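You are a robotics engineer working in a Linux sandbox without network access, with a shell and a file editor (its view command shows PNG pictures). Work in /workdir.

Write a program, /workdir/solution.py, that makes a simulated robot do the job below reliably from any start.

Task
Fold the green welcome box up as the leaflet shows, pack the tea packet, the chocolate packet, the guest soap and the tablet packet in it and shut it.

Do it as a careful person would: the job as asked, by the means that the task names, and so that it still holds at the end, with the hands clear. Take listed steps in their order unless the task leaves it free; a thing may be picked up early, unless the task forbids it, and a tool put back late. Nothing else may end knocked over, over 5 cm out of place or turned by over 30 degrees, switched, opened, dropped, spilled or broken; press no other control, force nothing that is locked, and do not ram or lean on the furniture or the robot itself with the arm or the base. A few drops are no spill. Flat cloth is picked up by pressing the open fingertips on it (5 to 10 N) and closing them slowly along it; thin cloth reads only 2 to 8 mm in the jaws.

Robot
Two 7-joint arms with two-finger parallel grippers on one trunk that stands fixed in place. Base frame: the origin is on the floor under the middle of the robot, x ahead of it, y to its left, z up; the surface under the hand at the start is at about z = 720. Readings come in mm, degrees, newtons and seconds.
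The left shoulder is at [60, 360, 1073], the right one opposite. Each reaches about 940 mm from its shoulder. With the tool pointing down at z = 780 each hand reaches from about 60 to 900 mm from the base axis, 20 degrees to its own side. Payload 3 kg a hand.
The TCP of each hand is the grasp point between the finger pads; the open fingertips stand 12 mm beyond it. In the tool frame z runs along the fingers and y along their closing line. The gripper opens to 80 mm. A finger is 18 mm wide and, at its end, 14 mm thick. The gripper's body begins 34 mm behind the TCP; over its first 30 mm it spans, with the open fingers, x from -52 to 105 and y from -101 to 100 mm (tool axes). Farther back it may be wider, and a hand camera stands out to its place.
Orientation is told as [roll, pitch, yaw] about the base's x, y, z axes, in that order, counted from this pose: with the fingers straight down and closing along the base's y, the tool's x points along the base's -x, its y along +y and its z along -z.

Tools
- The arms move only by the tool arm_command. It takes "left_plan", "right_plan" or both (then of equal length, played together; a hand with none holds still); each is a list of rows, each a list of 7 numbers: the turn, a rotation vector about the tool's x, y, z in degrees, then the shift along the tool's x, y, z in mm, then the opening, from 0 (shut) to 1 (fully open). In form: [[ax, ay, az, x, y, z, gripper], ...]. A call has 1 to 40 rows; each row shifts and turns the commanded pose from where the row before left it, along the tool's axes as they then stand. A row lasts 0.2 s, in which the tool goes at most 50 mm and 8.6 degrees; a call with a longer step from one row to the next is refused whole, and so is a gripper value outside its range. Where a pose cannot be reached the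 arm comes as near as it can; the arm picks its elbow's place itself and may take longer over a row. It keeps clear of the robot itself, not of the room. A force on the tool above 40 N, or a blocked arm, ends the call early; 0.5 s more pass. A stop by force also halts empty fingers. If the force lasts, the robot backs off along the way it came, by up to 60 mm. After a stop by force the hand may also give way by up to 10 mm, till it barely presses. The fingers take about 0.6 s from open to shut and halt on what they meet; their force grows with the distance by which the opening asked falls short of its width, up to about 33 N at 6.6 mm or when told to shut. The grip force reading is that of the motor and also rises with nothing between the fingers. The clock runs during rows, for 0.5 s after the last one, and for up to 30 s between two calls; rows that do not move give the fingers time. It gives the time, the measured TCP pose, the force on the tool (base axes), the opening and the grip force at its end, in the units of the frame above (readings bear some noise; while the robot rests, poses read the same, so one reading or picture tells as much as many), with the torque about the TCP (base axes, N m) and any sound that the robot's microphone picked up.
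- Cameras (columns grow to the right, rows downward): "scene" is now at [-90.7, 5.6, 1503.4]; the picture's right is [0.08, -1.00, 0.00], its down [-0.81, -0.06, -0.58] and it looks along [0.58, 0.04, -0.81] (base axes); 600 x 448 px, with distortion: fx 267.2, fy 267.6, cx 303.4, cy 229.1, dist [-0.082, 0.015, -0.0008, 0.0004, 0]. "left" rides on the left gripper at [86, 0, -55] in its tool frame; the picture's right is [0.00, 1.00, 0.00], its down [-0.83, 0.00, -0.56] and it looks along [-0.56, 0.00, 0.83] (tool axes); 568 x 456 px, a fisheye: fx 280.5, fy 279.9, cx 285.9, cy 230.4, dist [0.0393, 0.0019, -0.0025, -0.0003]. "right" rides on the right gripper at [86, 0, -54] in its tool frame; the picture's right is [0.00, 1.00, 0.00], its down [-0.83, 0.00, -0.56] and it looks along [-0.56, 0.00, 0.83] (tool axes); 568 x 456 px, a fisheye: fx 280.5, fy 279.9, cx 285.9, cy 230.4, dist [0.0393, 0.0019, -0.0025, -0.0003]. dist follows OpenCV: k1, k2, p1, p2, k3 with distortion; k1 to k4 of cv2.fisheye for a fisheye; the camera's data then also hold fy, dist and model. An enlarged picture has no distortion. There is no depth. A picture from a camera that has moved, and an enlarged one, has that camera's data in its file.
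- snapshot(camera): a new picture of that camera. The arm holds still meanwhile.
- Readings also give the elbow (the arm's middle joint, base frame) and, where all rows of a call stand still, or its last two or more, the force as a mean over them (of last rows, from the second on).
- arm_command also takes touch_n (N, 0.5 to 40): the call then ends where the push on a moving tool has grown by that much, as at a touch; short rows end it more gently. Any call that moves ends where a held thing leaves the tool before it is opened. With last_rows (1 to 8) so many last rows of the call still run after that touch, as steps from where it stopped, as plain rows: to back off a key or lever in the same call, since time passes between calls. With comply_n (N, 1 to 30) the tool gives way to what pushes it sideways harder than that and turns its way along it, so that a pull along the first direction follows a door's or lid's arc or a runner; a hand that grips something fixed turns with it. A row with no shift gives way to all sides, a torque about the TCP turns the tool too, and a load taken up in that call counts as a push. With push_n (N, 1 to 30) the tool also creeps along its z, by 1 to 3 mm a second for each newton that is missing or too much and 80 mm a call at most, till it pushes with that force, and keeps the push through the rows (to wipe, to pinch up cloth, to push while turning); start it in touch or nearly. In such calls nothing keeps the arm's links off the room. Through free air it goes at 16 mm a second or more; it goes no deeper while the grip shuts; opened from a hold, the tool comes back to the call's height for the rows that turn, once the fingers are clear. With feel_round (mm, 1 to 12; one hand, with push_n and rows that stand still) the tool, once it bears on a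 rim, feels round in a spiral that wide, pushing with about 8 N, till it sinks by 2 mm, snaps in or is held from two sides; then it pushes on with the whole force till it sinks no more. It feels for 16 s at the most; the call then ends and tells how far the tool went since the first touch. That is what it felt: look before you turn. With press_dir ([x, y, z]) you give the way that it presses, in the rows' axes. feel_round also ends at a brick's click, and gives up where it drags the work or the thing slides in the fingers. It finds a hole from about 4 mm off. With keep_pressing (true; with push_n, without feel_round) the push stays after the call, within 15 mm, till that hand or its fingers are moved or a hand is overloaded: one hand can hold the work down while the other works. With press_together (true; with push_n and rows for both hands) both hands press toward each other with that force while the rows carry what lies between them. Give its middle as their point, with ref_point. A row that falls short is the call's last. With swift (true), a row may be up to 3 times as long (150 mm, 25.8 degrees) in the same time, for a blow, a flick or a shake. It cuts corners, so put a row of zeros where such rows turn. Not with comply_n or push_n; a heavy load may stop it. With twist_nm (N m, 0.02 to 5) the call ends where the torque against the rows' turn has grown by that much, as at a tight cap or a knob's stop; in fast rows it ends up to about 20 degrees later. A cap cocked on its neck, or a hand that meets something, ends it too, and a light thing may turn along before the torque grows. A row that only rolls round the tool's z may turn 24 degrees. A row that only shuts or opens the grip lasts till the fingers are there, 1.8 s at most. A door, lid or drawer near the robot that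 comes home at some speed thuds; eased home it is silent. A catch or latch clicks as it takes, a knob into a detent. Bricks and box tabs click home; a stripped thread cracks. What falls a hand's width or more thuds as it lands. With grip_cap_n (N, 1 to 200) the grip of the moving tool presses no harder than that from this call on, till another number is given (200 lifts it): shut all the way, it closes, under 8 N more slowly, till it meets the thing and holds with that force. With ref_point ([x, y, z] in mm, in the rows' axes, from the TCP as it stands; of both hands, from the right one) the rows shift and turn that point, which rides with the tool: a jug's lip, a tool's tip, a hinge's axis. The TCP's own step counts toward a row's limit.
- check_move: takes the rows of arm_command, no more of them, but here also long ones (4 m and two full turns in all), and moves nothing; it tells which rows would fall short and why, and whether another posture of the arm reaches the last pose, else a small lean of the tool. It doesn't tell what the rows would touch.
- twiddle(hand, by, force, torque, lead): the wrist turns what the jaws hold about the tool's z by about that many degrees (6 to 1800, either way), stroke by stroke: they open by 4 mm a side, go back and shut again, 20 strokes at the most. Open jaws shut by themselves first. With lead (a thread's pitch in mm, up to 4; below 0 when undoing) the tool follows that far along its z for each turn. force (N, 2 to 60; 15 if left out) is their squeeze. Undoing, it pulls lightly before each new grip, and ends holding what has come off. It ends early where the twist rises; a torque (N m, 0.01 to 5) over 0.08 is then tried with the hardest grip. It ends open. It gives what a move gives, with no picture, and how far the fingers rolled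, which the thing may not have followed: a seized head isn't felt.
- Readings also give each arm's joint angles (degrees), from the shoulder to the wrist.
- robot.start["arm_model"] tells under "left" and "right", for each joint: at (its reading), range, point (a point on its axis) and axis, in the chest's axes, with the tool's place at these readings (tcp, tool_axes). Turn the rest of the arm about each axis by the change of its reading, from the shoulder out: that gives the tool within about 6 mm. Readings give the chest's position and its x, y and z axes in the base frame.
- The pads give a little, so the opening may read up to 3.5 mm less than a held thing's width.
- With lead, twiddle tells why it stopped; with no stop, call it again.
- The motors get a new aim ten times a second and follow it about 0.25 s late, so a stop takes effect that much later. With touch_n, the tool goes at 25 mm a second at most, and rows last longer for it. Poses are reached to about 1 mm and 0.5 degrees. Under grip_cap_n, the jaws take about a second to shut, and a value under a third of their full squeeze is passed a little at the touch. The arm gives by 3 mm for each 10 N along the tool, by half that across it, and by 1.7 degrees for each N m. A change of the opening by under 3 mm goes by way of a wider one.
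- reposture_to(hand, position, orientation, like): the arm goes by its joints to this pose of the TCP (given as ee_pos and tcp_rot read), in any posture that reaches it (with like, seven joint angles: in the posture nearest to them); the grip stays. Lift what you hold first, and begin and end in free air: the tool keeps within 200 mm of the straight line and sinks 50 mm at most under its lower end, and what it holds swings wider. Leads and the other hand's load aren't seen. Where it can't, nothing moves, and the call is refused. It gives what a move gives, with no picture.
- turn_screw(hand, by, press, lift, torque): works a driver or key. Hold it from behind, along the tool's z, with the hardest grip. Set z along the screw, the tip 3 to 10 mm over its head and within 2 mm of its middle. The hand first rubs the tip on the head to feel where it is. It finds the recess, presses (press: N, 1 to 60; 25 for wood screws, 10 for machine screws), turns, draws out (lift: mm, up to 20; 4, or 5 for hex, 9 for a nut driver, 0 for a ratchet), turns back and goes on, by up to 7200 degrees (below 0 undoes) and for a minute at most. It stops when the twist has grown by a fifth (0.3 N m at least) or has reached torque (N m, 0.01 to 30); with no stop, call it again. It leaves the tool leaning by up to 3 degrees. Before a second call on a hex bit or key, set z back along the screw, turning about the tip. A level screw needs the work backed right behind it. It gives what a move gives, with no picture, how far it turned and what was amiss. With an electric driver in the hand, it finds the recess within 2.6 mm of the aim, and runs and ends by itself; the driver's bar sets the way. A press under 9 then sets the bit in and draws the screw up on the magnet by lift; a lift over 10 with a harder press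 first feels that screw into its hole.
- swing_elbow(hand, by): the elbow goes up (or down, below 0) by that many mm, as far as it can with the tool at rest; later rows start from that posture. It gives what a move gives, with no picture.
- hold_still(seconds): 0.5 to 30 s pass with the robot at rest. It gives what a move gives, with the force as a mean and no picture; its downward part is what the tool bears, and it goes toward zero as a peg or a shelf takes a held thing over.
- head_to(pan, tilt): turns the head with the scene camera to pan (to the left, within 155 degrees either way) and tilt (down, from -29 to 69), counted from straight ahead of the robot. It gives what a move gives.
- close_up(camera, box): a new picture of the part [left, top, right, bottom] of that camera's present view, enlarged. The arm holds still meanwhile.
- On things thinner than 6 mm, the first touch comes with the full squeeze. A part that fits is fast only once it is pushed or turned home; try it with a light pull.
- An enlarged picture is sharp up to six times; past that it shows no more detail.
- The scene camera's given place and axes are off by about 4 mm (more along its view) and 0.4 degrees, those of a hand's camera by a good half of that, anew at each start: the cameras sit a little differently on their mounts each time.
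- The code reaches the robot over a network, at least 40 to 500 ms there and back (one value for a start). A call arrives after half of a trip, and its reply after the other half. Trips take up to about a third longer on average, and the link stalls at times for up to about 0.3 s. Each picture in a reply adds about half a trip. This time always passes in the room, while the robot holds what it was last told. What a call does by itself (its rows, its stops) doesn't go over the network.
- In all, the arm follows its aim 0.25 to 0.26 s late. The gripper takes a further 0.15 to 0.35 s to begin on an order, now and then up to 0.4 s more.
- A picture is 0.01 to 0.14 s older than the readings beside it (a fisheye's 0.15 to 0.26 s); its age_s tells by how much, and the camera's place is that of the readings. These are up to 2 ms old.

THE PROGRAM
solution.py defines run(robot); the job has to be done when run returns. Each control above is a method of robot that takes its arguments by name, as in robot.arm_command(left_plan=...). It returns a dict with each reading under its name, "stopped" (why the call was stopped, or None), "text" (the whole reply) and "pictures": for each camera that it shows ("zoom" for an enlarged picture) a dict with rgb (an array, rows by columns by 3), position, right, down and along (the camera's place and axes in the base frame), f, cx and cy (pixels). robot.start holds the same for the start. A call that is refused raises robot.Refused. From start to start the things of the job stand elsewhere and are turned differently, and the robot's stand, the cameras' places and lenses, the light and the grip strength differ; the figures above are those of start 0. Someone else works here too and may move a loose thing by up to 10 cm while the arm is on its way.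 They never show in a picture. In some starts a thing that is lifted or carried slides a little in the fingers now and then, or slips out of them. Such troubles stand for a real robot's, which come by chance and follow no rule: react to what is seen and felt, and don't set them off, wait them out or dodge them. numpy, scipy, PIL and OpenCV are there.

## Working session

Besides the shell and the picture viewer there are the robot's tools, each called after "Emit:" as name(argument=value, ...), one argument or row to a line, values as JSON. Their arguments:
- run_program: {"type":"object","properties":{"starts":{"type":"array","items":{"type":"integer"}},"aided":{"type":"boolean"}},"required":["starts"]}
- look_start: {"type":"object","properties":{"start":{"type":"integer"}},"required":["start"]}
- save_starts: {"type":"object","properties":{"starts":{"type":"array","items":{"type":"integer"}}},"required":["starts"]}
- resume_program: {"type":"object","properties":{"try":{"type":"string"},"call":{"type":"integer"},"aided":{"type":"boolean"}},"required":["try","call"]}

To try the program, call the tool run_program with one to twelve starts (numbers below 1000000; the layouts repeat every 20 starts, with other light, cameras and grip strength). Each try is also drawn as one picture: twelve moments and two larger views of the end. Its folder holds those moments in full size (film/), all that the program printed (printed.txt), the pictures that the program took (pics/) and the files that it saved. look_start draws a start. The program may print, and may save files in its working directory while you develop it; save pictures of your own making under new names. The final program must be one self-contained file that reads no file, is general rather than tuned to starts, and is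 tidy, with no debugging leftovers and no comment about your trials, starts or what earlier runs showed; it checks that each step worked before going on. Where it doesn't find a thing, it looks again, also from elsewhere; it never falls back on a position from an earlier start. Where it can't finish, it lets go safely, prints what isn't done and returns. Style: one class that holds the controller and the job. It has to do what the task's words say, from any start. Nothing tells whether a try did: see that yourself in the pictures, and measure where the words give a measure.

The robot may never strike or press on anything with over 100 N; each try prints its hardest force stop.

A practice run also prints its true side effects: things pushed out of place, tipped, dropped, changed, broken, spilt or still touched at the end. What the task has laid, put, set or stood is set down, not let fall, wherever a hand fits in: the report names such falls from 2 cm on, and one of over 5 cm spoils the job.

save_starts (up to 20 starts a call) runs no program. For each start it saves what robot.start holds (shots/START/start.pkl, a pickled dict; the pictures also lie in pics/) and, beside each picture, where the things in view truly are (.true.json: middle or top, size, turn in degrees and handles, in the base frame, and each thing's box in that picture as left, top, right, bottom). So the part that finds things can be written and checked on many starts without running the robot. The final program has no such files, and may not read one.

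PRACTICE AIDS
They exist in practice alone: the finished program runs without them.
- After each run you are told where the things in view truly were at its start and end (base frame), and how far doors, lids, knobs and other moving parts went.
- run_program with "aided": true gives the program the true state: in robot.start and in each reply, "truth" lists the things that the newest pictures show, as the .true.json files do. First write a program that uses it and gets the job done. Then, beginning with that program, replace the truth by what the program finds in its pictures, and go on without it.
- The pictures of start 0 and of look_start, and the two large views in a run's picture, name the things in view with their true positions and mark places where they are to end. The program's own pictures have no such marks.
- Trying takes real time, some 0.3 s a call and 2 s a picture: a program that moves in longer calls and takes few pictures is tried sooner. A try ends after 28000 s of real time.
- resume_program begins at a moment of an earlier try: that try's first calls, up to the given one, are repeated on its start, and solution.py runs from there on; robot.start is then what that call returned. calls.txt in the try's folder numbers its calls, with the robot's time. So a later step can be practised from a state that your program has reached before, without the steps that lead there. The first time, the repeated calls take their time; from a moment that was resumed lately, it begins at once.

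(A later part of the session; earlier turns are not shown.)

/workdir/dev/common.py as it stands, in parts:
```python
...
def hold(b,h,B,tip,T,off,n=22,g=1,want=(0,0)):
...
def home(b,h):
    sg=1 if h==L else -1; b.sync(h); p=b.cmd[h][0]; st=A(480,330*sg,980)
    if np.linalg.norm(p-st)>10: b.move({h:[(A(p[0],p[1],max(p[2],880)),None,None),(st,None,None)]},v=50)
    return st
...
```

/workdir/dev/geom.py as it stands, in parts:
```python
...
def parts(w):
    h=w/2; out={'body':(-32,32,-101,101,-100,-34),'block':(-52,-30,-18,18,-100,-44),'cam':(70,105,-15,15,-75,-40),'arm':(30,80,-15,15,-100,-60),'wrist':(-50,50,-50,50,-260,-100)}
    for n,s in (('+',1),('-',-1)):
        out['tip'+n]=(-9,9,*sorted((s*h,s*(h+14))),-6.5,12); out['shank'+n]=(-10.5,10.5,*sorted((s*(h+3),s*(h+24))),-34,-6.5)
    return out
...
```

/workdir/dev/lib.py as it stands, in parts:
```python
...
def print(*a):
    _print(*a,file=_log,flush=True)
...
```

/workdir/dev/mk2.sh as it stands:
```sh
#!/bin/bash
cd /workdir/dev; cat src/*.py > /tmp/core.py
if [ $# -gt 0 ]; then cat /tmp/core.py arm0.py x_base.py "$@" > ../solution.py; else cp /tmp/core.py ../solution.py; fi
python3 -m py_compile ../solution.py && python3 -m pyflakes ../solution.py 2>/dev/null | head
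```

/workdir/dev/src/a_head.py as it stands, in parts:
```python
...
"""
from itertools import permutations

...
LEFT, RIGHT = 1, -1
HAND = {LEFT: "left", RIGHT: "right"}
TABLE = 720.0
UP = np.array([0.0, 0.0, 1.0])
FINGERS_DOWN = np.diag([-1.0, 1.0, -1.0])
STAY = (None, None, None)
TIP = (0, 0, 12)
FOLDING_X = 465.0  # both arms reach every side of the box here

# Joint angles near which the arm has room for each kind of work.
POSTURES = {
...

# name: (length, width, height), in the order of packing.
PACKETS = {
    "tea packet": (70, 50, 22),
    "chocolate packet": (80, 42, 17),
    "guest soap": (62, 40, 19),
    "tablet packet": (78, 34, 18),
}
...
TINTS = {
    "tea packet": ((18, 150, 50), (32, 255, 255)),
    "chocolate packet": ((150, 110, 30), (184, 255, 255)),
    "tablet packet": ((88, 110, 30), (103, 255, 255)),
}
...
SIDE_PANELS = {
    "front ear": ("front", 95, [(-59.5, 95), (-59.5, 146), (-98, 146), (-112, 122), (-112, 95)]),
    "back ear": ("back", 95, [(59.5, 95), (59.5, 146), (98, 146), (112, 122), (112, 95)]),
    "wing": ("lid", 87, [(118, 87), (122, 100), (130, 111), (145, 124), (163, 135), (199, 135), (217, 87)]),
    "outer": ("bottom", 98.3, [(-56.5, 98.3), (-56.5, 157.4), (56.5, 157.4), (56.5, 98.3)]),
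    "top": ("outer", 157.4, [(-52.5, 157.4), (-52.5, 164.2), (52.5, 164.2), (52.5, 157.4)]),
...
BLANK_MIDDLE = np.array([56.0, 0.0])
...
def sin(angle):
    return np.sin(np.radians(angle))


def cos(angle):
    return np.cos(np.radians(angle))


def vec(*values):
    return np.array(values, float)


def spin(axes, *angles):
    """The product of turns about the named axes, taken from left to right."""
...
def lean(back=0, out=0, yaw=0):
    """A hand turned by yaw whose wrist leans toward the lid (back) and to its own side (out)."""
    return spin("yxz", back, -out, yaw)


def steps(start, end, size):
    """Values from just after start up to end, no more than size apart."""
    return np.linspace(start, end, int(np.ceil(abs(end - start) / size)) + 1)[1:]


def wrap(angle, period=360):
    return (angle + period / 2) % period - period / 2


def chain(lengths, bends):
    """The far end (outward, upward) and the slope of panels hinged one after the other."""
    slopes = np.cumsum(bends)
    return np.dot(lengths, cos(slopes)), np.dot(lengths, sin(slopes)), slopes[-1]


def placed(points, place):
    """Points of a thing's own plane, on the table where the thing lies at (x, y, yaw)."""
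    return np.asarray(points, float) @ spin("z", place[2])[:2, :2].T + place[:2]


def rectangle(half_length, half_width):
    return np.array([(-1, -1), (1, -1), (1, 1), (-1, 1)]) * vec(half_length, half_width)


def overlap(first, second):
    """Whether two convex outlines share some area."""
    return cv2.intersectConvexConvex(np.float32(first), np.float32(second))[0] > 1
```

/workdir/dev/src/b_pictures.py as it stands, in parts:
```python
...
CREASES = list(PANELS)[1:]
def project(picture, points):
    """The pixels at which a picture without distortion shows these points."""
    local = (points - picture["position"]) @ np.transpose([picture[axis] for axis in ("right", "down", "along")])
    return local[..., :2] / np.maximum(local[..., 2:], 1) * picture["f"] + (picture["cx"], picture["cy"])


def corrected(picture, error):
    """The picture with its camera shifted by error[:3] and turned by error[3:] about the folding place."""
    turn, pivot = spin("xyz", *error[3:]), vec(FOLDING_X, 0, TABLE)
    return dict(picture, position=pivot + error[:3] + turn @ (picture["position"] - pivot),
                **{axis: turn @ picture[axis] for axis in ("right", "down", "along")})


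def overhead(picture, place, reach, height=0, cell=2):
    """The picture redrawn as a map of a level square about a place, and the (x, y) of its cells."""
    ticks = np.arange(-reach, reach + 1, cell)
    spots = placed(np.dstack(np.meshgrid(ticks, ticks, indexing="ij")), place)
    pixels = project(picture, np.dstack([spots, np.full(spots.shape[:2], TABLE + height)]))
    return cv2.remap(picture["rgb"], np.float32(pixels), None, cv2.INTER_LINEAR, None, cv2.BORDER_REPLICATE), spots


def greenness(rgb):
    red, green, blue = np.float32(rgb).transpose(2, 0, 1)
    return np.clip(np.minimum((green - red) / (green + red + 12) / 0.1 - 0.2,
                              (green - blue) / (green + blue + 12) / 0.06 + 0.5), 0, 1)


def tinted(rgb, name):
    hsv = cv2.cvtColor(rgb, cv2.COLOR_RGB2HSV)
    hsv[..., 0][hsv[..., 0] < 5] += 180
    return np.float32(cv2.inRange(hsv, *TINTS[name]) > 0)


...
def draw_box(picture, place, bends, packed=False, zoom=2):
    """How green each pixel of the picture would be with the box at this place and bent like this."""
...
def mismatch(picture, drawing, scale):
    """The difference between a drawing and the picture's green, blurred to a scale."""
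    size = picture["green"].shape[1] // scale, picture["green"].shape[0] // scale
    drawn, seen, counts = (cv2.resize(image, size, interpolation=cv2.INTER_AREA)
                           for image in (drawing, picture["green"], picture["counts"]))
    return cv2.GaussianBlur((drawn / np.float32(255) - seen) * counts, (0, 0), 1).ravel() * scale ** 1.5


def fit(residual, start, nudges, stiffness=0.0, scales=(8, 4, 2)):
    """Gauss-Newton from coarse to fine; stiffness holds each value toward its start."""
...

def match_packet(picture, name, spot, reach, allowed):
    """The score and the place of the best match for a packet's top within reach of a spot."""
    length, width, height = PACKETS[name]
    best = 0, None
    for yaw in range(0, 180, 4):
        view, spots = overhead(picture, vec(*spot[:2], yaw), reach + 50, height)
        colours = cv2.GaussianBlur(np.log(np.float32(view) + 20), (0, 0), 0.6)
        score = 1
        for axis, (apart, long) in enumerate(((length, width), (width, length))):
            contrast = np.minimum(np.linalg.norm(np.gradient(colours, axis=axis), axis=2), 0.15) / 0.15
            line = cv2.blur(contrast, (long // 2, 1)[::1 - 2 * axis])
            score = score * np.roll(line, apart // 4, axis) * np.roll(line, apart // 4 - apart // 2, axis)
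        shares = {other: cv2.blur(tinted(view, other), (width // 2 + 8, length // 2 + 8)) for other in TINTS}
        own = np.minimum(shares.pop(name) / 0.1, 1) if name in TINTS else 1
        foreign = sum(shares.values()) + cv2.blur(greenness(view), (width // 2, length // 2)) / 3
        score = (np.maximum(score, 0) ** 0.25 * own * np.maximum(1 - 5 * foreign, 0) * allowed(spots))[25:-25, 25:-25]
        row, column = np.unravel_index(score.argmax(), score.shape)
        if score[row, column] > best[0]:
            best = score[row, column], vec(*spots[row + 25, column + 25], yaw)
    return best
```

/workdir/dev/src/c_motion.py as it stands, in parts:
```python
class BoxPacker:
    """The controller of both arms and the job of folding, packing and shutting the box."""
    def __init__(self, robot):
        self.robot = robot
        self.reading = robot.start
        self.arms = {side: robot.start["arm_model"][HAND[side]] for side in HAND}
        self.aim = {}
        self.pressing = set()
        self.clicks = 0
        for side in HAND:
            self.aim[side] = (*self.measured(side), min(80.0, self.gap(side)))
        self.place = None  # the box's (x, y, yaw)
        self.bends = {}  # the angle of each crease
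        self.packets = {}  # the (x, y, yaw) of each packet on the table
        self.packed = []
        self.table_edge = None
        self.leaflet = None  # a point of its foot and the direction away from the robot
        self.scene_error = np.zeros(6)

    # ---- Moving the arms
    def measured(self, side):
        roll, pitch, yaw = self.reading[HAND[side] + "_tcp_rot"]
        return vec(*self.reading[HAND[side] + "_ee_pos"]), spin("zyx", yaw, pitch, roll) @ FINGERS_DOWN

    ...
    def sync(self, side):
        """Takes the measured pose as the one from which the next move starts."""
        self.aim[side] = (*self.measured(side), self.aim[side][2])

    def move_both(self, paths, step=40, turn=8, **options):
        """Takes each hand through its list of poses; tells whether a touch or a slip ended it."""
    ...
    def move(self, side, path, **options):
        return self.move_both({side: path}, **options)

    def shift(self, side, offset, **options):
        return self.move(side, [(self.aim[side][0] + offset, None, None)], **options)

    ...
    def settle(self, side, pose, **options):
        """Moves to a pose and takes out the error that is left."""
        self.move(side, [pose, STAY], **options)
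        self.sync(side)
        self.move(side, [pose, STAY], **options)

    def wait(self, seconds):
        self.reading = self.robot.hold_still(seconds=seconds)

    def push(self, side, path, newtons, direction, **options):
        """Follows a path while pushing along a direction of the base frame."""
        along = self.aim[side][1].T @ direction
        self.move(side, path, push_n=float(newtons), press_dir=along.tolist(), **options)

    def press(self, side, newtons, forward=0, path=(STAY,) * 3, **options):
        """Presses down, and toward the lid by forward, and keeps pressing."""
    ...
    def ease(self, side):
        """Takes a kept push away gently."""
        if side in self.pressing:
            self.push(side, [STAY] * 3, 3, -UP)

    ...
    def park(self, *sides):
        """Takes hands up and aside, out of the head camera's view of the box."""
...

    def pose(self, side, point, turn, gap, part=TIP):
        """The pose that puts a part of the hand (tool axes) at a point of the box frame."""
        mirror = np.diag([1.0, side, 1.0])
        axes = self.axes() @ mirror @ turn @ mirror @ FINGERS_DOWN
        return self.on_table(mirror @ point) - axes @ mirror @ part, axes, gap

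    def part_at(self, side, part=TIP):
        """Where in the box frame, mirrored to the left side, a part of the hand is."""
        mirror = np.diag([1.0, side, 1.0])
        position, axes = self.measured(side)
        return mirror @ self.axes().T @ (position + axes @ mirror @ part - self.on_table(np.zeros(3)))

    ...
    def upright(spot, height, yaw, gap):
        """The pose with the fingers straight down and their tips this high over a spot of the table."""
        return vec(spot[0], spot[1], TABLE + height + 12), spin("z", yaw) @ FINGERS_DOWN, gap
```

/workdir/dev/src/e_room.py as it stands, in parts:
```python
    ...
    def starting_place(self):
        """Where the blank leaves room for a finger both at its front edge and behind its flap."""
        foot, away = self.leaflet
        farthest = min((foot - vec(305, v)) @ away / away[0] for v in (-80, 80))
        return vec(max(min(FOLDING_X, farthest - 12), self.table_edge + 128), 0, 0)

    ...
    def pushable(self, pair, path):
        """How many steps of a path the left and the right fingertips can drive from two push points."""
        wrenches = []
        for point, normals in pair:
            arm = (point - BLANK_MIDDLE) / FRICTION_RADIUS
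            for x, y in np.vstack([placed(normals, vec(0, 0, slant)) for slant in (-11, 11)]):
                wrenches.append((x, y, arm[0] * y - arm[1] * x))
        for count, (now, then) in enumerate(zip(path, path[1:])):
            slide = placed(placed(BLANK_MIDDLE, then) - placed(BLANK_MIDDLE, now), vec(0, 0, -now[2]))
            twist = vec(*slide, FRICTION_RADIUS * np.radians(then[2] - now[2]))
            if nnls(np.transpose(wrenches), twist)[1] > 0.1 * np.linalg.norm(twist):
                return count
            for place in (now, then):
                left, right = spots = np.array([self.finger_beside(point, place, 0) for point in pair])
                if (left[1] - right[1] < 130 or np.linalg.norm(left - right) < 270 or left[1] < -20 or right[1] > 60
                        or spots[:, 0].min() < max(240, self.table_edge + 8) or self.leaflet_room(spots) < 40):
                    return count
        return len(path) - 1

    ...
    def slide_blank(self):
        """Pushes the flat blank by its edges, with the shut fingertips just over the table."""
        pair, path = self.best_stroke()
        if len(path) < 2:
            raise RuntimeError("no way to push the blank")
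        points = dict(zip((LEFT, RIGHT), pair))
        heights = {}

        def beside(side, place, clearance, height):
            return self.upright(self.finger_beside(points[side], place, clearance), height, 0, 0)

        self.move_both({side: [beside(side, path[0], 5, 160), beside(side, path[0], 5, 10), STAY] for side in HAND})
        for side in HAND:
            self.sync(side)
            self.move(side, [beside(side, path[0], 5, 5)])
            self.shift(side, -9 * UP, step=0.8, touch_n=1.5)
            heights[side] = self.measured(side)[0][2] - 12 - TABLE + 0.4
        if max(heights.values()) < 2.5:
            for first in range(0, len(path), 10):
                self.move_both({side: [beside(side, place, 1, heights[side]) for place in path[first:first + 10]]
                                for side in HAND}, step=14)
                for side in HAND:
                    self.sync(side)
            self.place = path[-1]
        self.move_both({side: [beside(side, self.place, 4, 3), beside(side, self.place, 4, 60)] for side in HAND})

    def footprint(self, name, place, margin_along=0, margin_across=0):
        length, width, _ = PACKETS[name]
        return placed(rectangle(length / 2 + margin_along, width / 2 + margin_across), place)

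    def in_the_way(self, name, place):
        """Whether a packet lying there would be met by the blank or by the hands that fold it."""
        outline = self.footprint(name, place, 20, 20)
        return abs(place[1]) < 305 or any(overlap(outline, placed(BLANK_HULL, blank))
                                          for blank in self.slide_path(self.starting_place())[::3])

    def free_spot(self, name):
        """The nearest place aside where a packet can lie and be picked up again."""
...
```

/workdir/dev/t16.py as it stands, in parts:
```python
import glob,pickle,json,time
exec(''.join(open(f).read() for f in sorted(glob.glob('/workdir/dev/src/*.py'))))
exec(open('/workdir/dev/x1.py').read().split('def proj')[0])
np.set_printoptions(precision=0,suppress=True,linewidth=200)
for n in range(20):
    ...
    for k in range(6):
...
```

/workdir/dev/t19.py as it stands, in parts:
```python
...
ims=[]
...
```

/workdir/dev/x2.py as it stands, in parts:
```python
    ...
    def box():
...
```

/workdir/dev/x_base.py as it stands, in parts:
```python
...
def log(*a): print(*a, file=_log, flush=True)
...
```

View /workdir/all.png

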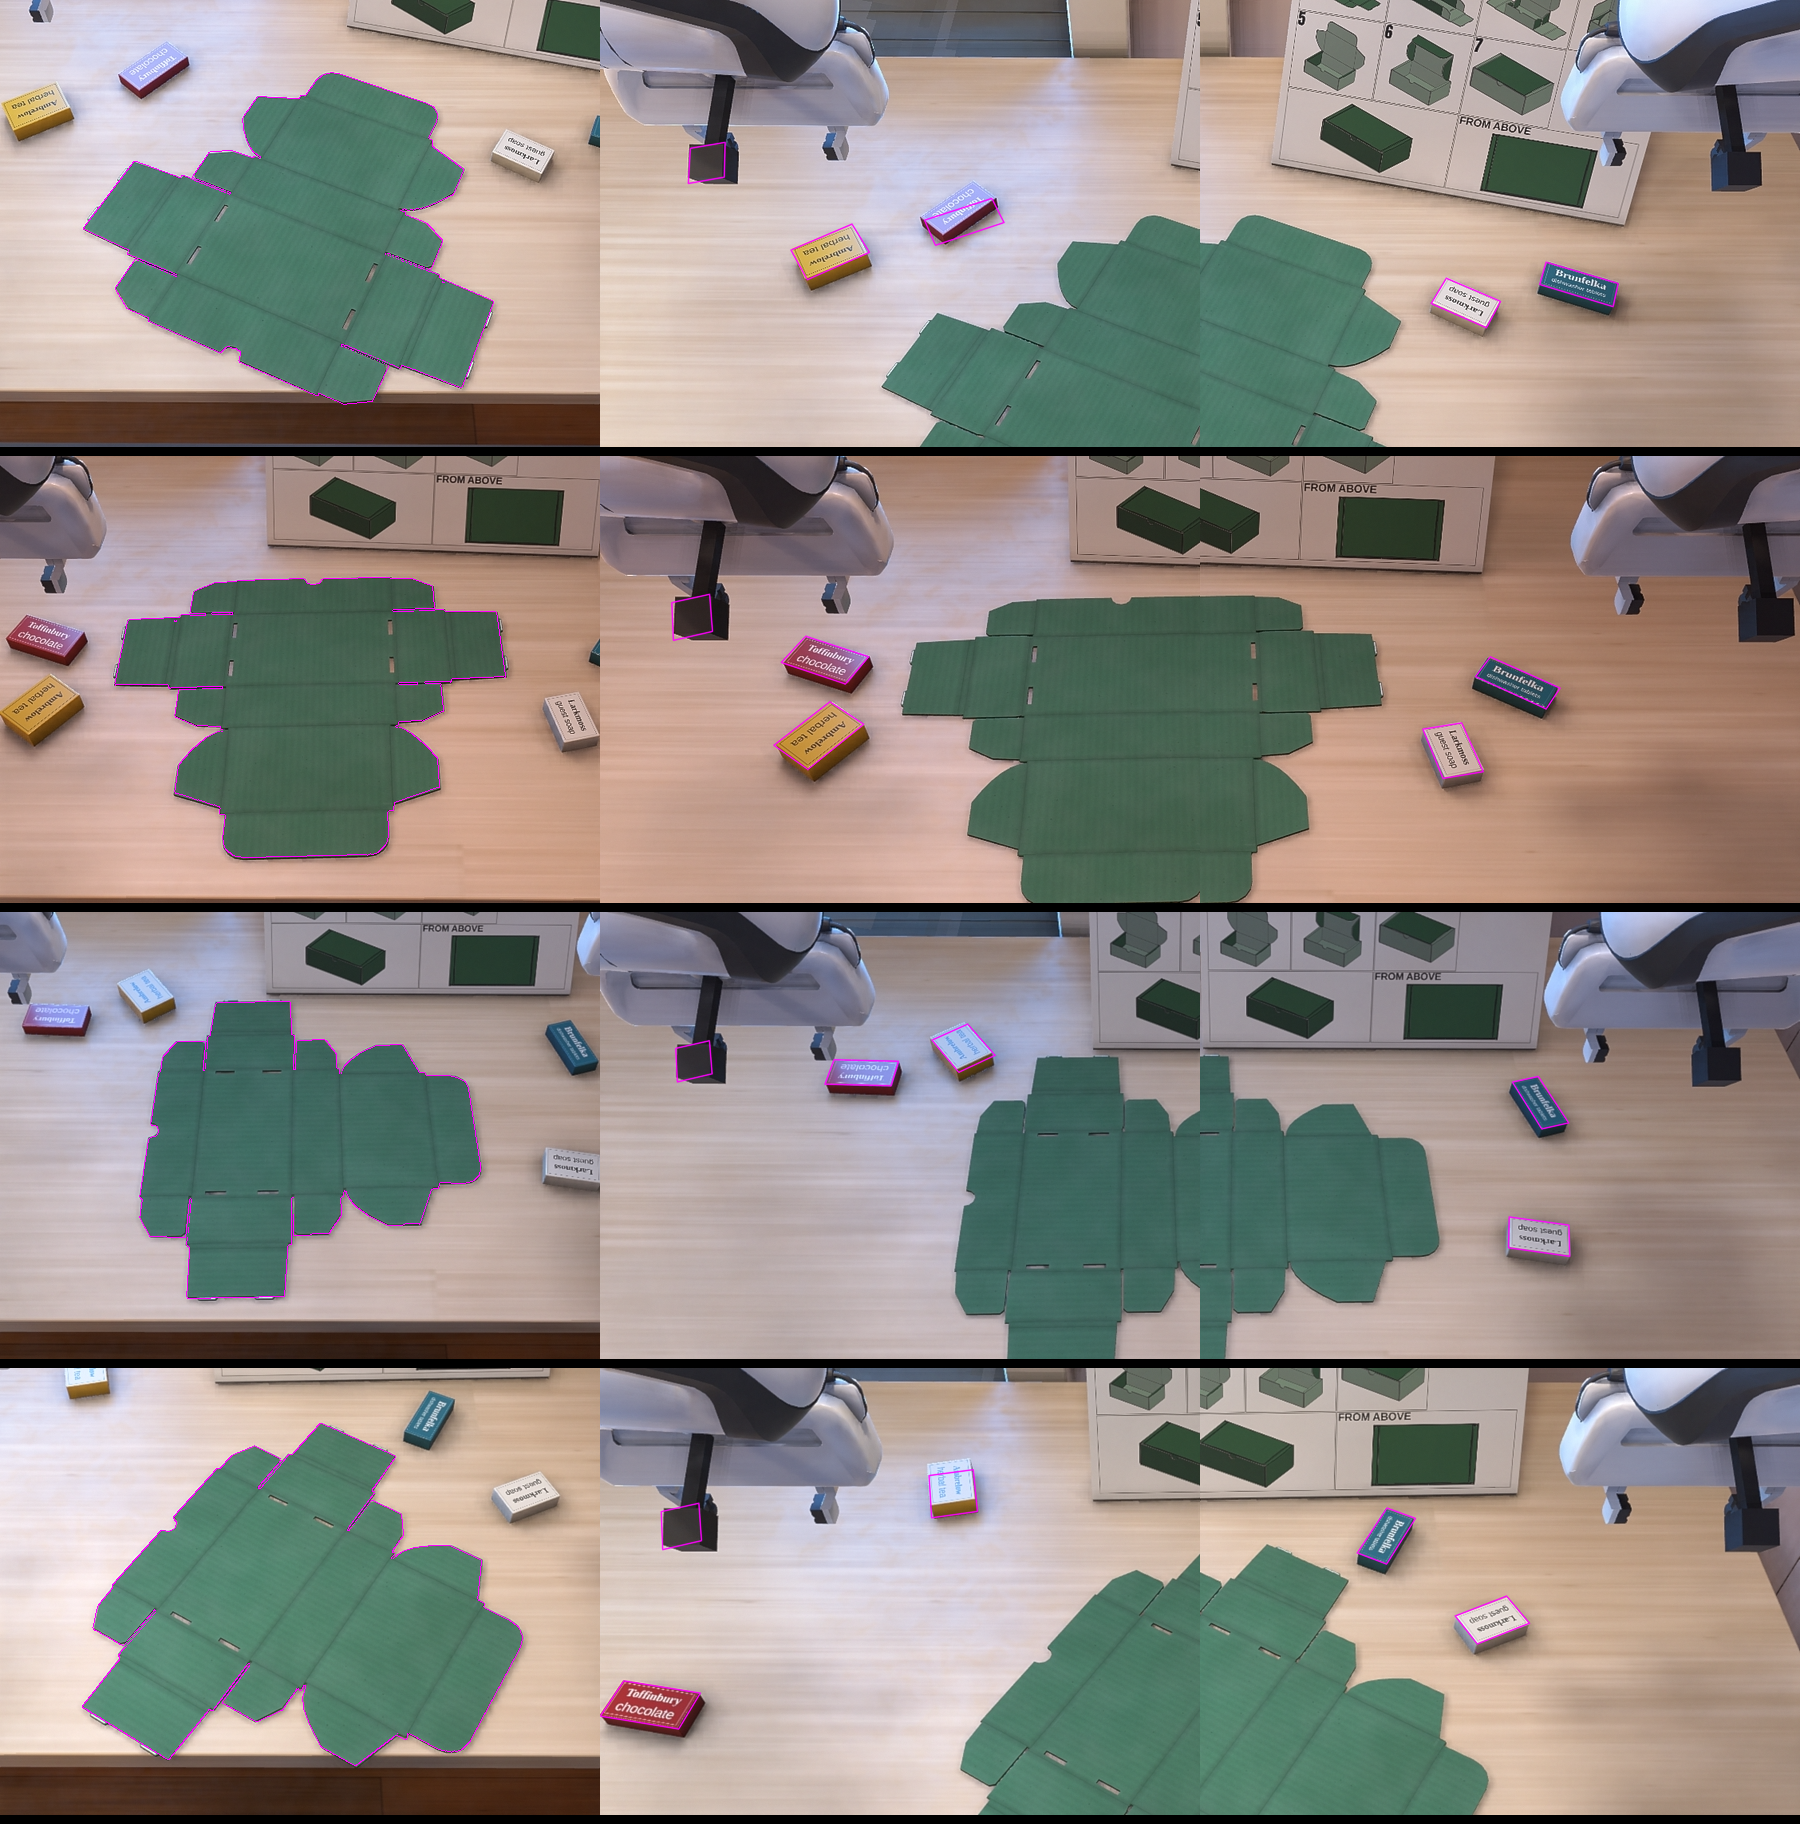

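```bash
cd /workdir/runs; ls -d 03[3-9]* 04[0-2]*| tr '\n' ' '; for r in 040 041; do echo "## $r"; sed -n '/^def run/,$p' ${r}_start0/solution.py; cut -c1-190 ${r}_start0/log.txt | head -60; done
```

```text
033_start0 034_start0 035_start0 036_start0 037_start0 038_start0 039_start0 040_start0 041_start0 042_start0 ## 040
def run(robot):
    b=Bot(robot); B=Box(374,23.3,-.5); H,P=Rr,L
    ls=(59,109.5,52.4); rel=lambda a:A(.8,.2)*min(a,14)
    ed=lambda a:chain(a,rel(a),ls)
    Q=b.cmd[P][1]; c2=A(9,-44,12); p2=b.cmd[P][0]+Q@c2; n=B.R@A(-1,0,0)
    a1=3.8; q=B.R.T@(p2-B.o); u0=q[0]-ed(a1)[0][0]; print(q,u0)
    def pt(a,ov,R=Q):
        (u,z),th=ed(a); d=A(cos(th),0,sin(th)); tip=A(u0+u,q[1],z)
        tip=tip+(A(0,0,-ov) if th<90 else -ov*d)
        return (B.P(*tip)-R@c2,R,None)
    a0=a1; ov=24-q[2]; pd=list(Q.T@n)
    for a,N,d in ((10,2.3,1.),(20,2.3,1.5),(35,1.7,2),(62,1.4,3)):
        sh=b.cmd[P][0]-pt(a0,ov)[0]
        r=b.move({P:[(pt(t,ov)[0]+sh,None,None) for t in steps(a0,a,d)]},v=15,push_n=N,press_dir=pd,log=f'to{a}'); b.angles(); a0=a
        print('  c2',B.R.T@(b.cmd[P][0]+Q@c2-B.o),'shift',b.cmd[P][0]-pt(a0,ov)[0],b.truth['tuck flap']['handles'])
        if r['stopped']: return
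    for a in (100,139):
        r=b.move({P:[pt(t,ov,Rv(n,0)@Q) for t in steps(a0+4,a,4)]},v=15,log=f'to{a}'); b.angles(); a0=a-4
    b.note(robot.hold_still(seconds=5)); b.angles()
    b.move({P:[pt(t,ov) for t in steps(136,58,6)]},v=30,log='back'); b.angles(); b.by(P,[0,0,40]); b.angles(); joints(b)
[275.9 -64.    2.2] 56.32963170190061
t147.7 to10 l [652.6  -4.  782.7] err[0. 0. 0.] 0.0d F[ 2.1 -1.  -1.5] g60.0  stops so far: 1, the hardest at 46 N
   t147.7 {'right inner wall': 0.9, 'tuck flap': 1.9, 'right outer wall': -0.7, 'right front ear': -1.0, 'lid': 8.1} (373.0, 23.0, 722.0, -90.0, 0)
  c2 [268.7 -63.8  39.5] shift [ 0.8  0.1 -0.7] [[634.0, 23.0, 779.0]]
t149.8 to20 l [638.8  -3.3 827. ] err[0. 0. 0.] 0.0d F[ 1.4 -0.2 -0.7] g60.0  stops so far: 1, the hardest at 46 N
   t149.8 {'right inner wall': 1.0, 'tuck flap': 4.0, 'right outer wall': -1.1, 'right front ear': -1.0, 'lid': 13.0} (373.0, 23.0, 722.0, -90.0, 0)
  c2 [254.9 -63.3  83.8] shift [ 6.   0.7 -0.6] [[621.0, 23.0, 813.0]]
t152.0 to35 l [619.2  -3.6 873.7] err[0. 0. 0.] 0.0d F[-0.4  0.4  0.5] g60.0  stops so far: 1, the hardest at 46 N
   t152.0 {'right inner wall': 0.9, 'tuck flap': 0.6, 'right outer wall': -0.9, 'right front ear': -1.0, 'lid': -1.0, 'front wall': 79.5} (373.0, 23.0, 722.0, -90.0, 0)
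  c2 [235.3 -63.7 130.5] shift [20.4  0.1 -0.1] [[642.0, 23.0, 734.0]]
t154.4 to62 l [529.4  -2.6 929.5] err[0. 0. 0.] 0.0d F[ 0.8 -0.5  0.1] g60.0  stops so far: 1, the hardest at 46 N
   t154.4 {'right inner wall': 0.9, 'tuck flap': 0.6, 'right outer wall': -0.8, 'right front ear': -1.0, 'lid': -1.0, 'front wall': 79.5, 'back wall': 3.7} (373.0, 23.0, 722.0, -90.0, 0)
  c2 [145.5 -63.5 186.3] shift [17.1  0.3  0.3] [[642.0, 22.0, 733.0]]
t157.5 to100 l [378.6  -1.  932.4] err[0.6 0.7 1.1] 0.4d F[-0.6 -1.5  1.1] g60.0  stops so far: 1, the hardest at 46 N
   t157.5 {'right inner wall': 0.8, 'right outer wall': -0.8, 'right front ear': -1.0, 'lid': -1.0, 'front wall': 79.5, 'back wall': 3.7, 'left front ear': -1.0} (373.0, 23.0, 722.0, -90.0, 
t160.1 to139 l [273.6  -0.7 851.1] err[0.1 0.1 0.9] 0.3d F[0.1 0.  0.2] g60.0  stops so far: 1, the hardest at 46 N
   t160.1 {'right inner wall': 0.8, 'right outer wall': -0.7, 'right front ear': -1.0, 'front wall': 79.5, 'back wall': 3.7, 'left front ear': -1.0} (373.0, 23.0, 722.0, -90.0, 0)
   t165.8 {'right inner wall': 0.8, 'right outer wall': -0.7, 'right front ear': -1.0, 'front wall': 79.5, 'back wall': 3.7, 'left front ear': -1.0} (373.0, 23.0, 722.0, -90.0, 0)
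t169.2 back l [526.4  -2.7 924.5] err[-0.2  0.3  0.9] 0.4d F[0.  0.2 0.3] g60.0  stops so far: 1, the hardest at 46 N
   t169.2 {'right inner wall': 0.8, 'right outer wall': -0.6, 'right front ear': -1.0, 'lid': -1.0, 'front wall': 79.5, 'back wall': 3.7} (373.0, 23.0, 722.0, -90.0, 0)
t170.0  l [525.7  -2.9 964.4] err[-0.9  0.1  0.8] 0.4d F[-0.4 -0.1 -0.2] g60.0  stops so far: 1, the hardest at 46 N
   t170.0 {'right inner wall': 0.8, 'right outer wall': -0.6, 'right front ear': -1.0, 'lid': -1.0, 'front wall': 79.5, 'back wall': 3.7} (373.0, 23.0, 722.0, -90.0, 0)
   J [64.8, 20.3, -25.7, 109.0, -4.1, 61.1, 39.4] [-5.3, 33.2, 15.2, 155.8, -47.6, -16.0, -35.3]
## 041
def run(robot):
    b=Bot(robot); B=Box(373,23.3,-.5); H,P=Rr,L
    ls=(59,109.5,52.4); rel=lambda a:A(.8,.2)*min(a,14)
    ed=lambda a:chain(a,rel(a),ls)
    Q=b.cmd[P][1]; c2=A(9,-44,12); p2=b.cmd[P][0]+Q@c2; n=B.R@A(-1,0,0)
    q=B.R.T@(p2-B.o); aa=np.arange(0,20,.5); a1=np.interp(q[2]+10,[ed(a)[0][1] for a in aa],aa); u0=q[0]-ed(a1)[0][0]; print(q,a1,u0)
    def pt(a,R=Q):
        (u,z),th=ed(a); d=A(cos(th),0,sin(th)); tip=A(np.interp(a,[60,80],[u0,56.5])+u,q[1],z); ov=np.interp(a,[60,80],[10,18])
        tip=tip+(A(0,0,-ov) if th<90 else -ov*d)
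        return (B.P(*tip)-R@c2,R,None)
    a0=a1
    for a in (20,35,62,100,139):
        r=b.move({P:[pt(t) for t in steps(a0,a,2 if a<40 else 4)]},v=15,log=f'to{a}'); b.angles(); a0=a
        print('  c2',B.R.T@(b.meas(P)[0]+Q@c2-B.o),B.R.T@(A(*b.truth['tuck flap']['handles'][0])-B.o))
        if r['stopped']: return
    b.note(robot.hold_still(seconds=5)); b.angles()
    b.move({P:[pt(t) for t in steps(136,58,6)]},v=30,log='back'); b.angles(); b.by(P,[0,0,40]); b.angles(); joints(b)
[269.6 -63.9  40.1] 8.032379281129659 54.82833388706763
t149.5 to20 l [631.4  -3.1 839.4] err[ 1.3  0.7 -0. ] 0.1d F[ 2.1 -0.3 -1.6] g60.0  stops so far: 1, the hardest at 46 N
   t149.5 {'right inner wall': 1.5, 'right wall top': 0.9, 'tuck flap': 3.7, 'right outer wall': -3.0, 'right front ear': -1.0, 'lid': 12.6} (373.0, 23.0, 723.0, -90.0, 1)
  c2 [248.6 -63.2  96.2] [240.    2.8 108. ]
t151.8 to35 l [596.8  -2.2 884.9] err[ 0.7  1.3 -0.7] 0.1d F[ 0.   0.  -0.9] g60.0  stops so far: 1, the hardest at 46 N
   t151.8 {'right inner wall': 1.2, 'right wall top': 0.7, 'tuck flap': 4.4, 'right outer wall': -2.5, 'right front ear': -1.0, 'lid': 14.2, 'front wall': 79.6} (373.0, 23.0, 723.0, -90.0, 1
  c2 [214.  -62.6 141.7] [207.    2.5 150. ]
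t153.8 to62 l [509.7  -0.3 939.9] err[-0.1  2.5 -0.3] 0.1d F[ 1.5 -0.9  0. ] g59.8  stops so far: 1, the hardest at 46 N
   t153.8 {'right inner wall': 1.0, 'tuck flap': 4.4, 'right outer wall': -1.9, 'right front ear': -1.0, 'lid': 13.1, 'front wall': 79.6} (373.0, 23.0, 722.0, -90.0, 0)
  c2 [126.9 -61.4 196.7] [123.    1.8 203. ]
t156.4 to100 l [375.2   1.5 934.9] err[-0.2  3.1  0.1] 0.2d F[ 0.8  0.3 -0.9] g59.8  stops so far: 1, the hardest at 46 N
   t156.4 {'right inner wall': 0.9, 'tuck flap': 2.0, 'right outer wall': -0.8, 'right front ear': -1.0, 'lid': 9.8, 'back wall': 101.9} (373.0, 23.0, 722.0, -90.0, 0)
  c2 [ -7.6 -60.8 191.7] [-14.    0.6 202. ]
t159.1 to139 l [268.9   1.2 855. ] err[-0.2  1.9  3. ] 0.2d F[ 1.5 -1.1 -0.8] g59.8  stops so far: 1, the hardest at 46 N
   t159.1 {'right inner wall': 0.8, 'right wall top': -0.7, 'tuck flap': 2.6, 'right front ear': -1.0, 'right back ear': -1.7, 'lid': 14.8, 'front wall': 79.6} (373.0, 23.0, 722.0, -90.0, 0)
  c2 [-113.9  -62.   111.8] [-122.    -1.4  114. ]
   t164.7 {'right inner wall': 0.8, 'right wall top': -0.7, 'tuck flap': 2.6, 'right front ear': -1.0, 'right back ear': -4.5, 'lid': 13.5, 'front wall': 79.6} (373.0, 23.0, 722.0, -90.0, 0)
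t168.1 back l [523.9  -1.6 937.1] err[-0.   1.3  1.6] 0.3d F[0.3 0.2 0.3] g59.9  stops so far: 1, the hardest at 46 N
   t168.1 {'right inner wall': 0.8, 'right wall top': -0.7, 'tuck flap': 1.5, 'right front ear': -1.0, 'right back ear': -1.1, 'lid': 1.3, 'front wall': 79.6} (373.0, 23.0, 722.0, -90.0, 0)
t169.0  l [522.2  -0.7 976.2] err[-1.7  2.2  0.7] 0.2d F[ 0.4 -0.1  0.1] g59.9  stops so far: 1, the hardest at 46 N
   t169.0 {'right inner wall': 0.8, 'right wall top': -0.7, 'tuck flap': 1.5, 'right front ear': -1.0, 'right back ear': -1.1, 'lid': 1.3, 'front wall': 79.6, 'back wall': 77.7} (373.0, 23.0
   J [67.4, 19.0, -28.2, 109.4, -4.2, 62.1, 39.4] [-5.3, 33.2, 15.3, 155.8, -47.6, -16.0, -35.3]
```

```bash
cd /workdir/dev; python3 - <<'E'
s=open('src/b_pictures.py').read()
i=s.index('def match_packet')
s=s[:i]+'''def match_packet(picture, name, spot, reach, allowed=lambda spots: 1):
    """The score and the place of the best match for a packet within reach of a spot of the table."""
    length, width, height = PACKETS[name]
    best = 0, None
    for yaw in range(0, 180, 4):
        score = 1
        for level in (0, height):
            view, spots = overhead(picture, vec(*spot[:2], yaw), reach + 50, level)
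            colours = cv2.GaussianBlur(np.log(np.float32(view) + 20), (0, 0), 0.6)
            toward_camera = placed(picture["position"][:2] - spots, vec(0, 0, -yaw))
            for axis, (apart, long) in enumerate(((length, width), (width, length))):
                contrast = np.minimum(np.linalg.norm(np.gradient(colours, axis=axis), axis=2) / 0.12, 1)
                line = cv2.blur(contrast, (long // 2, 1)[::1 - 2 * axis]) + 0.01
                low, high = np.roll(line, apart // 4, axis), np.roll(line, apart // 4 - apart // 2, axis)
                score *= low * high if level else 0.2 + 0.8 * np.where(toward_camera[..., axis] < 0, low, high)
        top, around = (width // 2, length // 2), (width // 2 + 12, length // 2 + 12)
        shares = {other: cv2.blur(tinted(view, other), around if other == name else top) for other in TINTS}
        if name in TINTS:
            own = np.minimum(shares.pop(name) / 0.06, 1)
        else:
            own = cv2.blur(view[..., 1], top) > 0.65 * np.median(view[..., 1])
        foreign = sum(shares.values()) + cv2.blur(greenness(view), top) / 3
        score = (score ** 0.2 * own * np.maximum(1 - 4 * foreign, 0) * allowed(spots))[25:-25, 25:-25]
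        row, column = np.unravel_index(score.argmax(), score.shape)
        if score[row, column] > best[0]:
            best = score[row, column], vec(*spots[row + 25, column + 25], yaw)
    return best

'''
open('src/b_pictures.py','w').write(s)

s=open('src/c_motion.py').read()
s=s.replace('''        self.place = None  # the box's (x, y, yaw)
        self.bends = {}  # the angle of each crease
''','''        self.posture = dict.fromkeys(HAND, "plain")
        self.place = None  # the box's (x, y, yaw)
        self.bends = dict.fromkeys(CREASES, 0.0)
''').replace('''        self.scene_error = np.zeros(6)
''','''        self.head_view = None
        self.head_error = np.zeros(6)
        self.other_green = None  # a head picture and what is green in it besides the box
''')
s=s.replace('''        self.sync(side)
        if self.reading["stopped"]:
            raise RuntimeError(self.reading["stopped"])
        self.move(side, [(above, axes, gap), pose], step=49)
''','''        self.posture[side] = posture
        self.sync(side)
        if self.reading["stopped"]:
            raise RuntimeError(self.reading["stopped"])
        self.move(side, [(above, axes, gap), pose], step=49)

    def straighten(self, side):
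        """Brings an arm back to its plain posture, fingers down."""
        if self.posture[side] != "plain":
            self.reach(side, (vec(480, 330 * side, 980), FINGERS_DOWN, 80), "plain")

    def withdraw(self, side, gap=None, distance=70):
        """Opens the fingers to a gap, if one is given, and draws the hand back along them."""
        self.ease(side)
        if gap is not None:
            self.grip(side, gap, grip_cap_n=200)
        self.sync(side)
        self.shift(side, -distance * self.aim[side][1][:, 2], step=15)

    def let_go(self):
        """Gets both hands off whatever they touch and back to their resting places."""
        for side in sorted(HAND, key=lambda side: side in self.pressing):
            for _ in range(3):
                try:
                    self.sync(side)
                    if self.aim[side][0][2] < 960:
                        self.withdraw(side, min(80, self.gap(side) + 24))
                    self.park(side)
                    break
                except (RuntimeError, self.robot.Refused):
                    self.pressing.discard(side)
''')
s=s.replace('''    def pose(self, side, point, turn, gap, part=TIP):''','''    def toward(self, side, direction):
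        """A direction of the box frame, mirrored to a side, in the base frame."""
        return self.axes() @ (direction * vec(1, side, 1))

    def pose(self, side, point, turn, gap, part=TIP):''')
open('src/c_motion.py','w').write(s)

s=open('src/e_room.py').read()
s=s.replace('''                wrenches.append((x, y, arm[0] * y - arm[1] * x))''','''                wrenches.append((x, y, arm[0] * y - arm[1] * x, 0.06))  # the last term rules out squeezing''')
s=s.replace('''            if nnls(np.transpose(wrenches), twist)[1] > 0.1 * np.linalg.norm(twist):''','''            if nnls(np.transpose(wrenches), np.r_[twist, 0])[1] > 0.13 * np.linalg.norm(twist):''')
s=s.replace('self.footprint(name, place, 20, 20)','self.footprint(name, place, 35, 35)')
open('src/e_room.py','w').write(s)
E
python3 t16.py | cut -c1-150
cat > src/d_sight.py <<'E'

    # ---- Looking

    def close_up(self, camera, box):
        picture = self.robot.close_up(camera=camera, box=[int(edge) for edge in box])["pictures"]["zoom"]
        green = greenness(picture["rgb"])
        return dict(picture, green=green, counts=np.ones_like(green))

    def head_look(self, spot, half_width):
        """An enlarged head picture about a spot of the table, with the leaflet's green left out."""
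        middle = project(self.head_view, vec(*spot, TABLE))
        half = vec(half_width, 0.75 * half_width)
        middle = np.clip(middle, half, self.head_view["rgb"].shape[1::-1] - half)
        picture = self.close_up("scene", np.r_[middle - half, middle + half])
        if self.other_green:
            earlier, mask = self.other_green
            rows, columns = np.indices(picture["green"].shape)
            rays = np.dstack([columns - picture["cx"], rows - picture["cy"], np.full(rows.shape, picture["f"])])
            points = picture["position"] + rays @ [picture[axis] for axis in ("right", "down", "along")]
            picture["counts"] -= cv2.remap(mask, np.float32(project(earlier, points)), None, cv2.INTER_NEAREST)
        return corrected(picture, self.head_error)

    def raise_hands(self, spread=400):
        """Takes both hands out of the head camera's view of the whole table."""
        for side in HAND:
            self.straighten(side)
            self.sync(side)
        self.move_both({side: [(vec(*self.aim[side][0][:2], max(self.aim[side][0][2], 1000)), None, None),
                               (vec(430, spread * side, 1130), FINGERS_DOWN, 80)] for side in HAND}, step=49)

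    def misfit(self, picture, place, bends, scale=4):
        return np.sum(mismatch(picture, draw_box(picture, place, bends, bool(self.packed), 1), scale) ** 2)

    def guess_place(self, picture, bends, turns):
        """The best of the places, turned by these angles, that centre the box on the largest green patch."""
        view, spots = overhead(picture, vec(*self.place[:2], 0), 420, cell=4)
        _, labels, stats, _ = cv2.connectedComponentsWithStats(np.uint8(cv2.blur(greenness(view), (3, 3)) > 0.5))
        if len(stats) < 2:
            raise RuntimeError("the box is not in view")
        seen = spots[labels == 1 + stats[1:, cv2.CC_STAT_AREA].argmax()].mean(0)
        places = [self.place]
        for turn in turns:
            place = self.place + (0, 0, turn)
            drawn, _ = overhead(dict(picture, rgb=draw_box(picture, place, bends, zoom=1)),
                                vec(*self.place[:2], 0), 420, cell=4)
            places.append(place + np.r_[seen - spots[drawn > 0].mean(0), 0])
        return min(places, key=lambda place: self.misfit(picture, place, bends, 8))

    @staticmethod
    def fit_blank(picture, place):
        return fit(lambda values, scale: mismatch(picture, draw_box(picture, values, {}), scale), place, (1, 1, 0.3))

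    def look_at_box(self, expected=None):
        """Measures the box's place and bends, which lie between the last ones and those expected."""
        self.park(LEFT, RIGHT)
        last, expected = self.bends, {**self.bends, **(expected or {})}
        stages = [{name: last[name] + share * (expected[name] - last[name]) for name in CREASES}
                  for share in np.arange(0, 1.15, 0.1)]
        for _ in range(3):
            picture, before = self.head_look(self.place[:2] + (90, 0), 105), self.place
            bends = min(stages, key=lambda bends: self.misfit(picture, self.place, bends))
            place = self.guess_place(picture, bends, range(-60, 61, 10))
            bends = min(stages, key=lambda bends: self.misfit(picture, place, bends))
            names = [name for name in CREASES if not self.fixed(name)]

            def residual(values, scale):
                drawing = draw_box(picture, values[:3], {**bends, **dict(zip(names, values[3:]))}, bool(self.packed))
                return mismatch(picture, drawing, scale)

            values = fit(residual, np.r_[place, [bends[name] for name in names]],
                         [1, 1, 0.3] + [1.5] * len(names), [0, 0, 0] + [0.6] * len(names))
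            self.place, self.bends = values[:3], {**bends, **dict(zip(names, values[3:]))}
            if np.linalg.norm(self.place[:2] - before[:2]) < 25:
                break
        self.place[2] = wrap(self.place[2])

    def fixed(self, crease):
        """Whether a locked side wall holds this crease square."""
        if crease in ("front", "back"):
            return len(self.locked) == 2
        return isinstance(crease, tuple) and crease[0] != "wing" and crease[1] in self.locked

    def calibrate(self):
        """Takes the head camera's mounting error from two opposite hand-camera views of the blank."""
        for _ in range(4):
            middle = placed(BLANK_MIDDLE, self.place)
            before = self.fit_blank(self.head_look(middle, 100), self.place)
            views = []
            for yaws in ((50,), (-40, -130)):
                turns = [spin("zy", yaw, 15) @ FINGERS_DOWN for yaw in yaws]
                self.move(LEFT, [(vec(*middle, 1120) - axes @ HAND_CAMERA, axes, 80) for axes in turns] + [STAY],
                          step=49)
                views.append(self.fit_blank(self.close_up("left", (110, 20, 460, 285)), before))
            self.raise_hands()
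            picture, place = self.head_look(middle, 100), np.mean(views, 0)
            self.place = self.fit_blank(picture, self.guess_place(picture, {}, range(-60, 61, 10)))
            if np.abs(self.place - before).max() < 2 and np.abs(views[0] - views[1]).max() < 20:
                self.place = place
                self.head_error = fit(
                    lambda error, scale: mismatch(picture, draw_box(corrected(picture, error), place, {}), scale),
                    np.zeros(6), (1, 1, 1, 0.3, 0.3, 0.3), (0, 0, 0, 5, 5, 5))
                return
        raise RuntimeError("the cameras do not agree on where the blank lies")

    def find_table_edge(self, picture):
        view, spots = overhead(picture, vec(250, 0, 0), 200)
        dark = (view[..., 0] < 0.6 * np.percentile(view[..., 0], 80)) & (greenness(view) < 0.1)
        dark = cv2.blur(np.float32(dark), (5, 5)) > 0.9
        self.table_edge = np.percentile(np.where(dark, spots[..., 0], 0).max(0), 70) + 16

    def find_leaflet(self, picture):
        """Finds the leaflet by its two lowest drawings and by the dark line along its foot."""
        view, spots = overhead(picture, vec(700, -50, 0), 450, cell=3)
        _, labels, stats, _ = cv2.connectedComponentsWithStats(np.uint8(cv2.blur(greenness(view), (3, 3)) > 0.5))
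        patches = [spots[labels == label] for label, area in enumerate(stats[:, cv2.CC_STAT_AREA]) if 400 < area < 4000]
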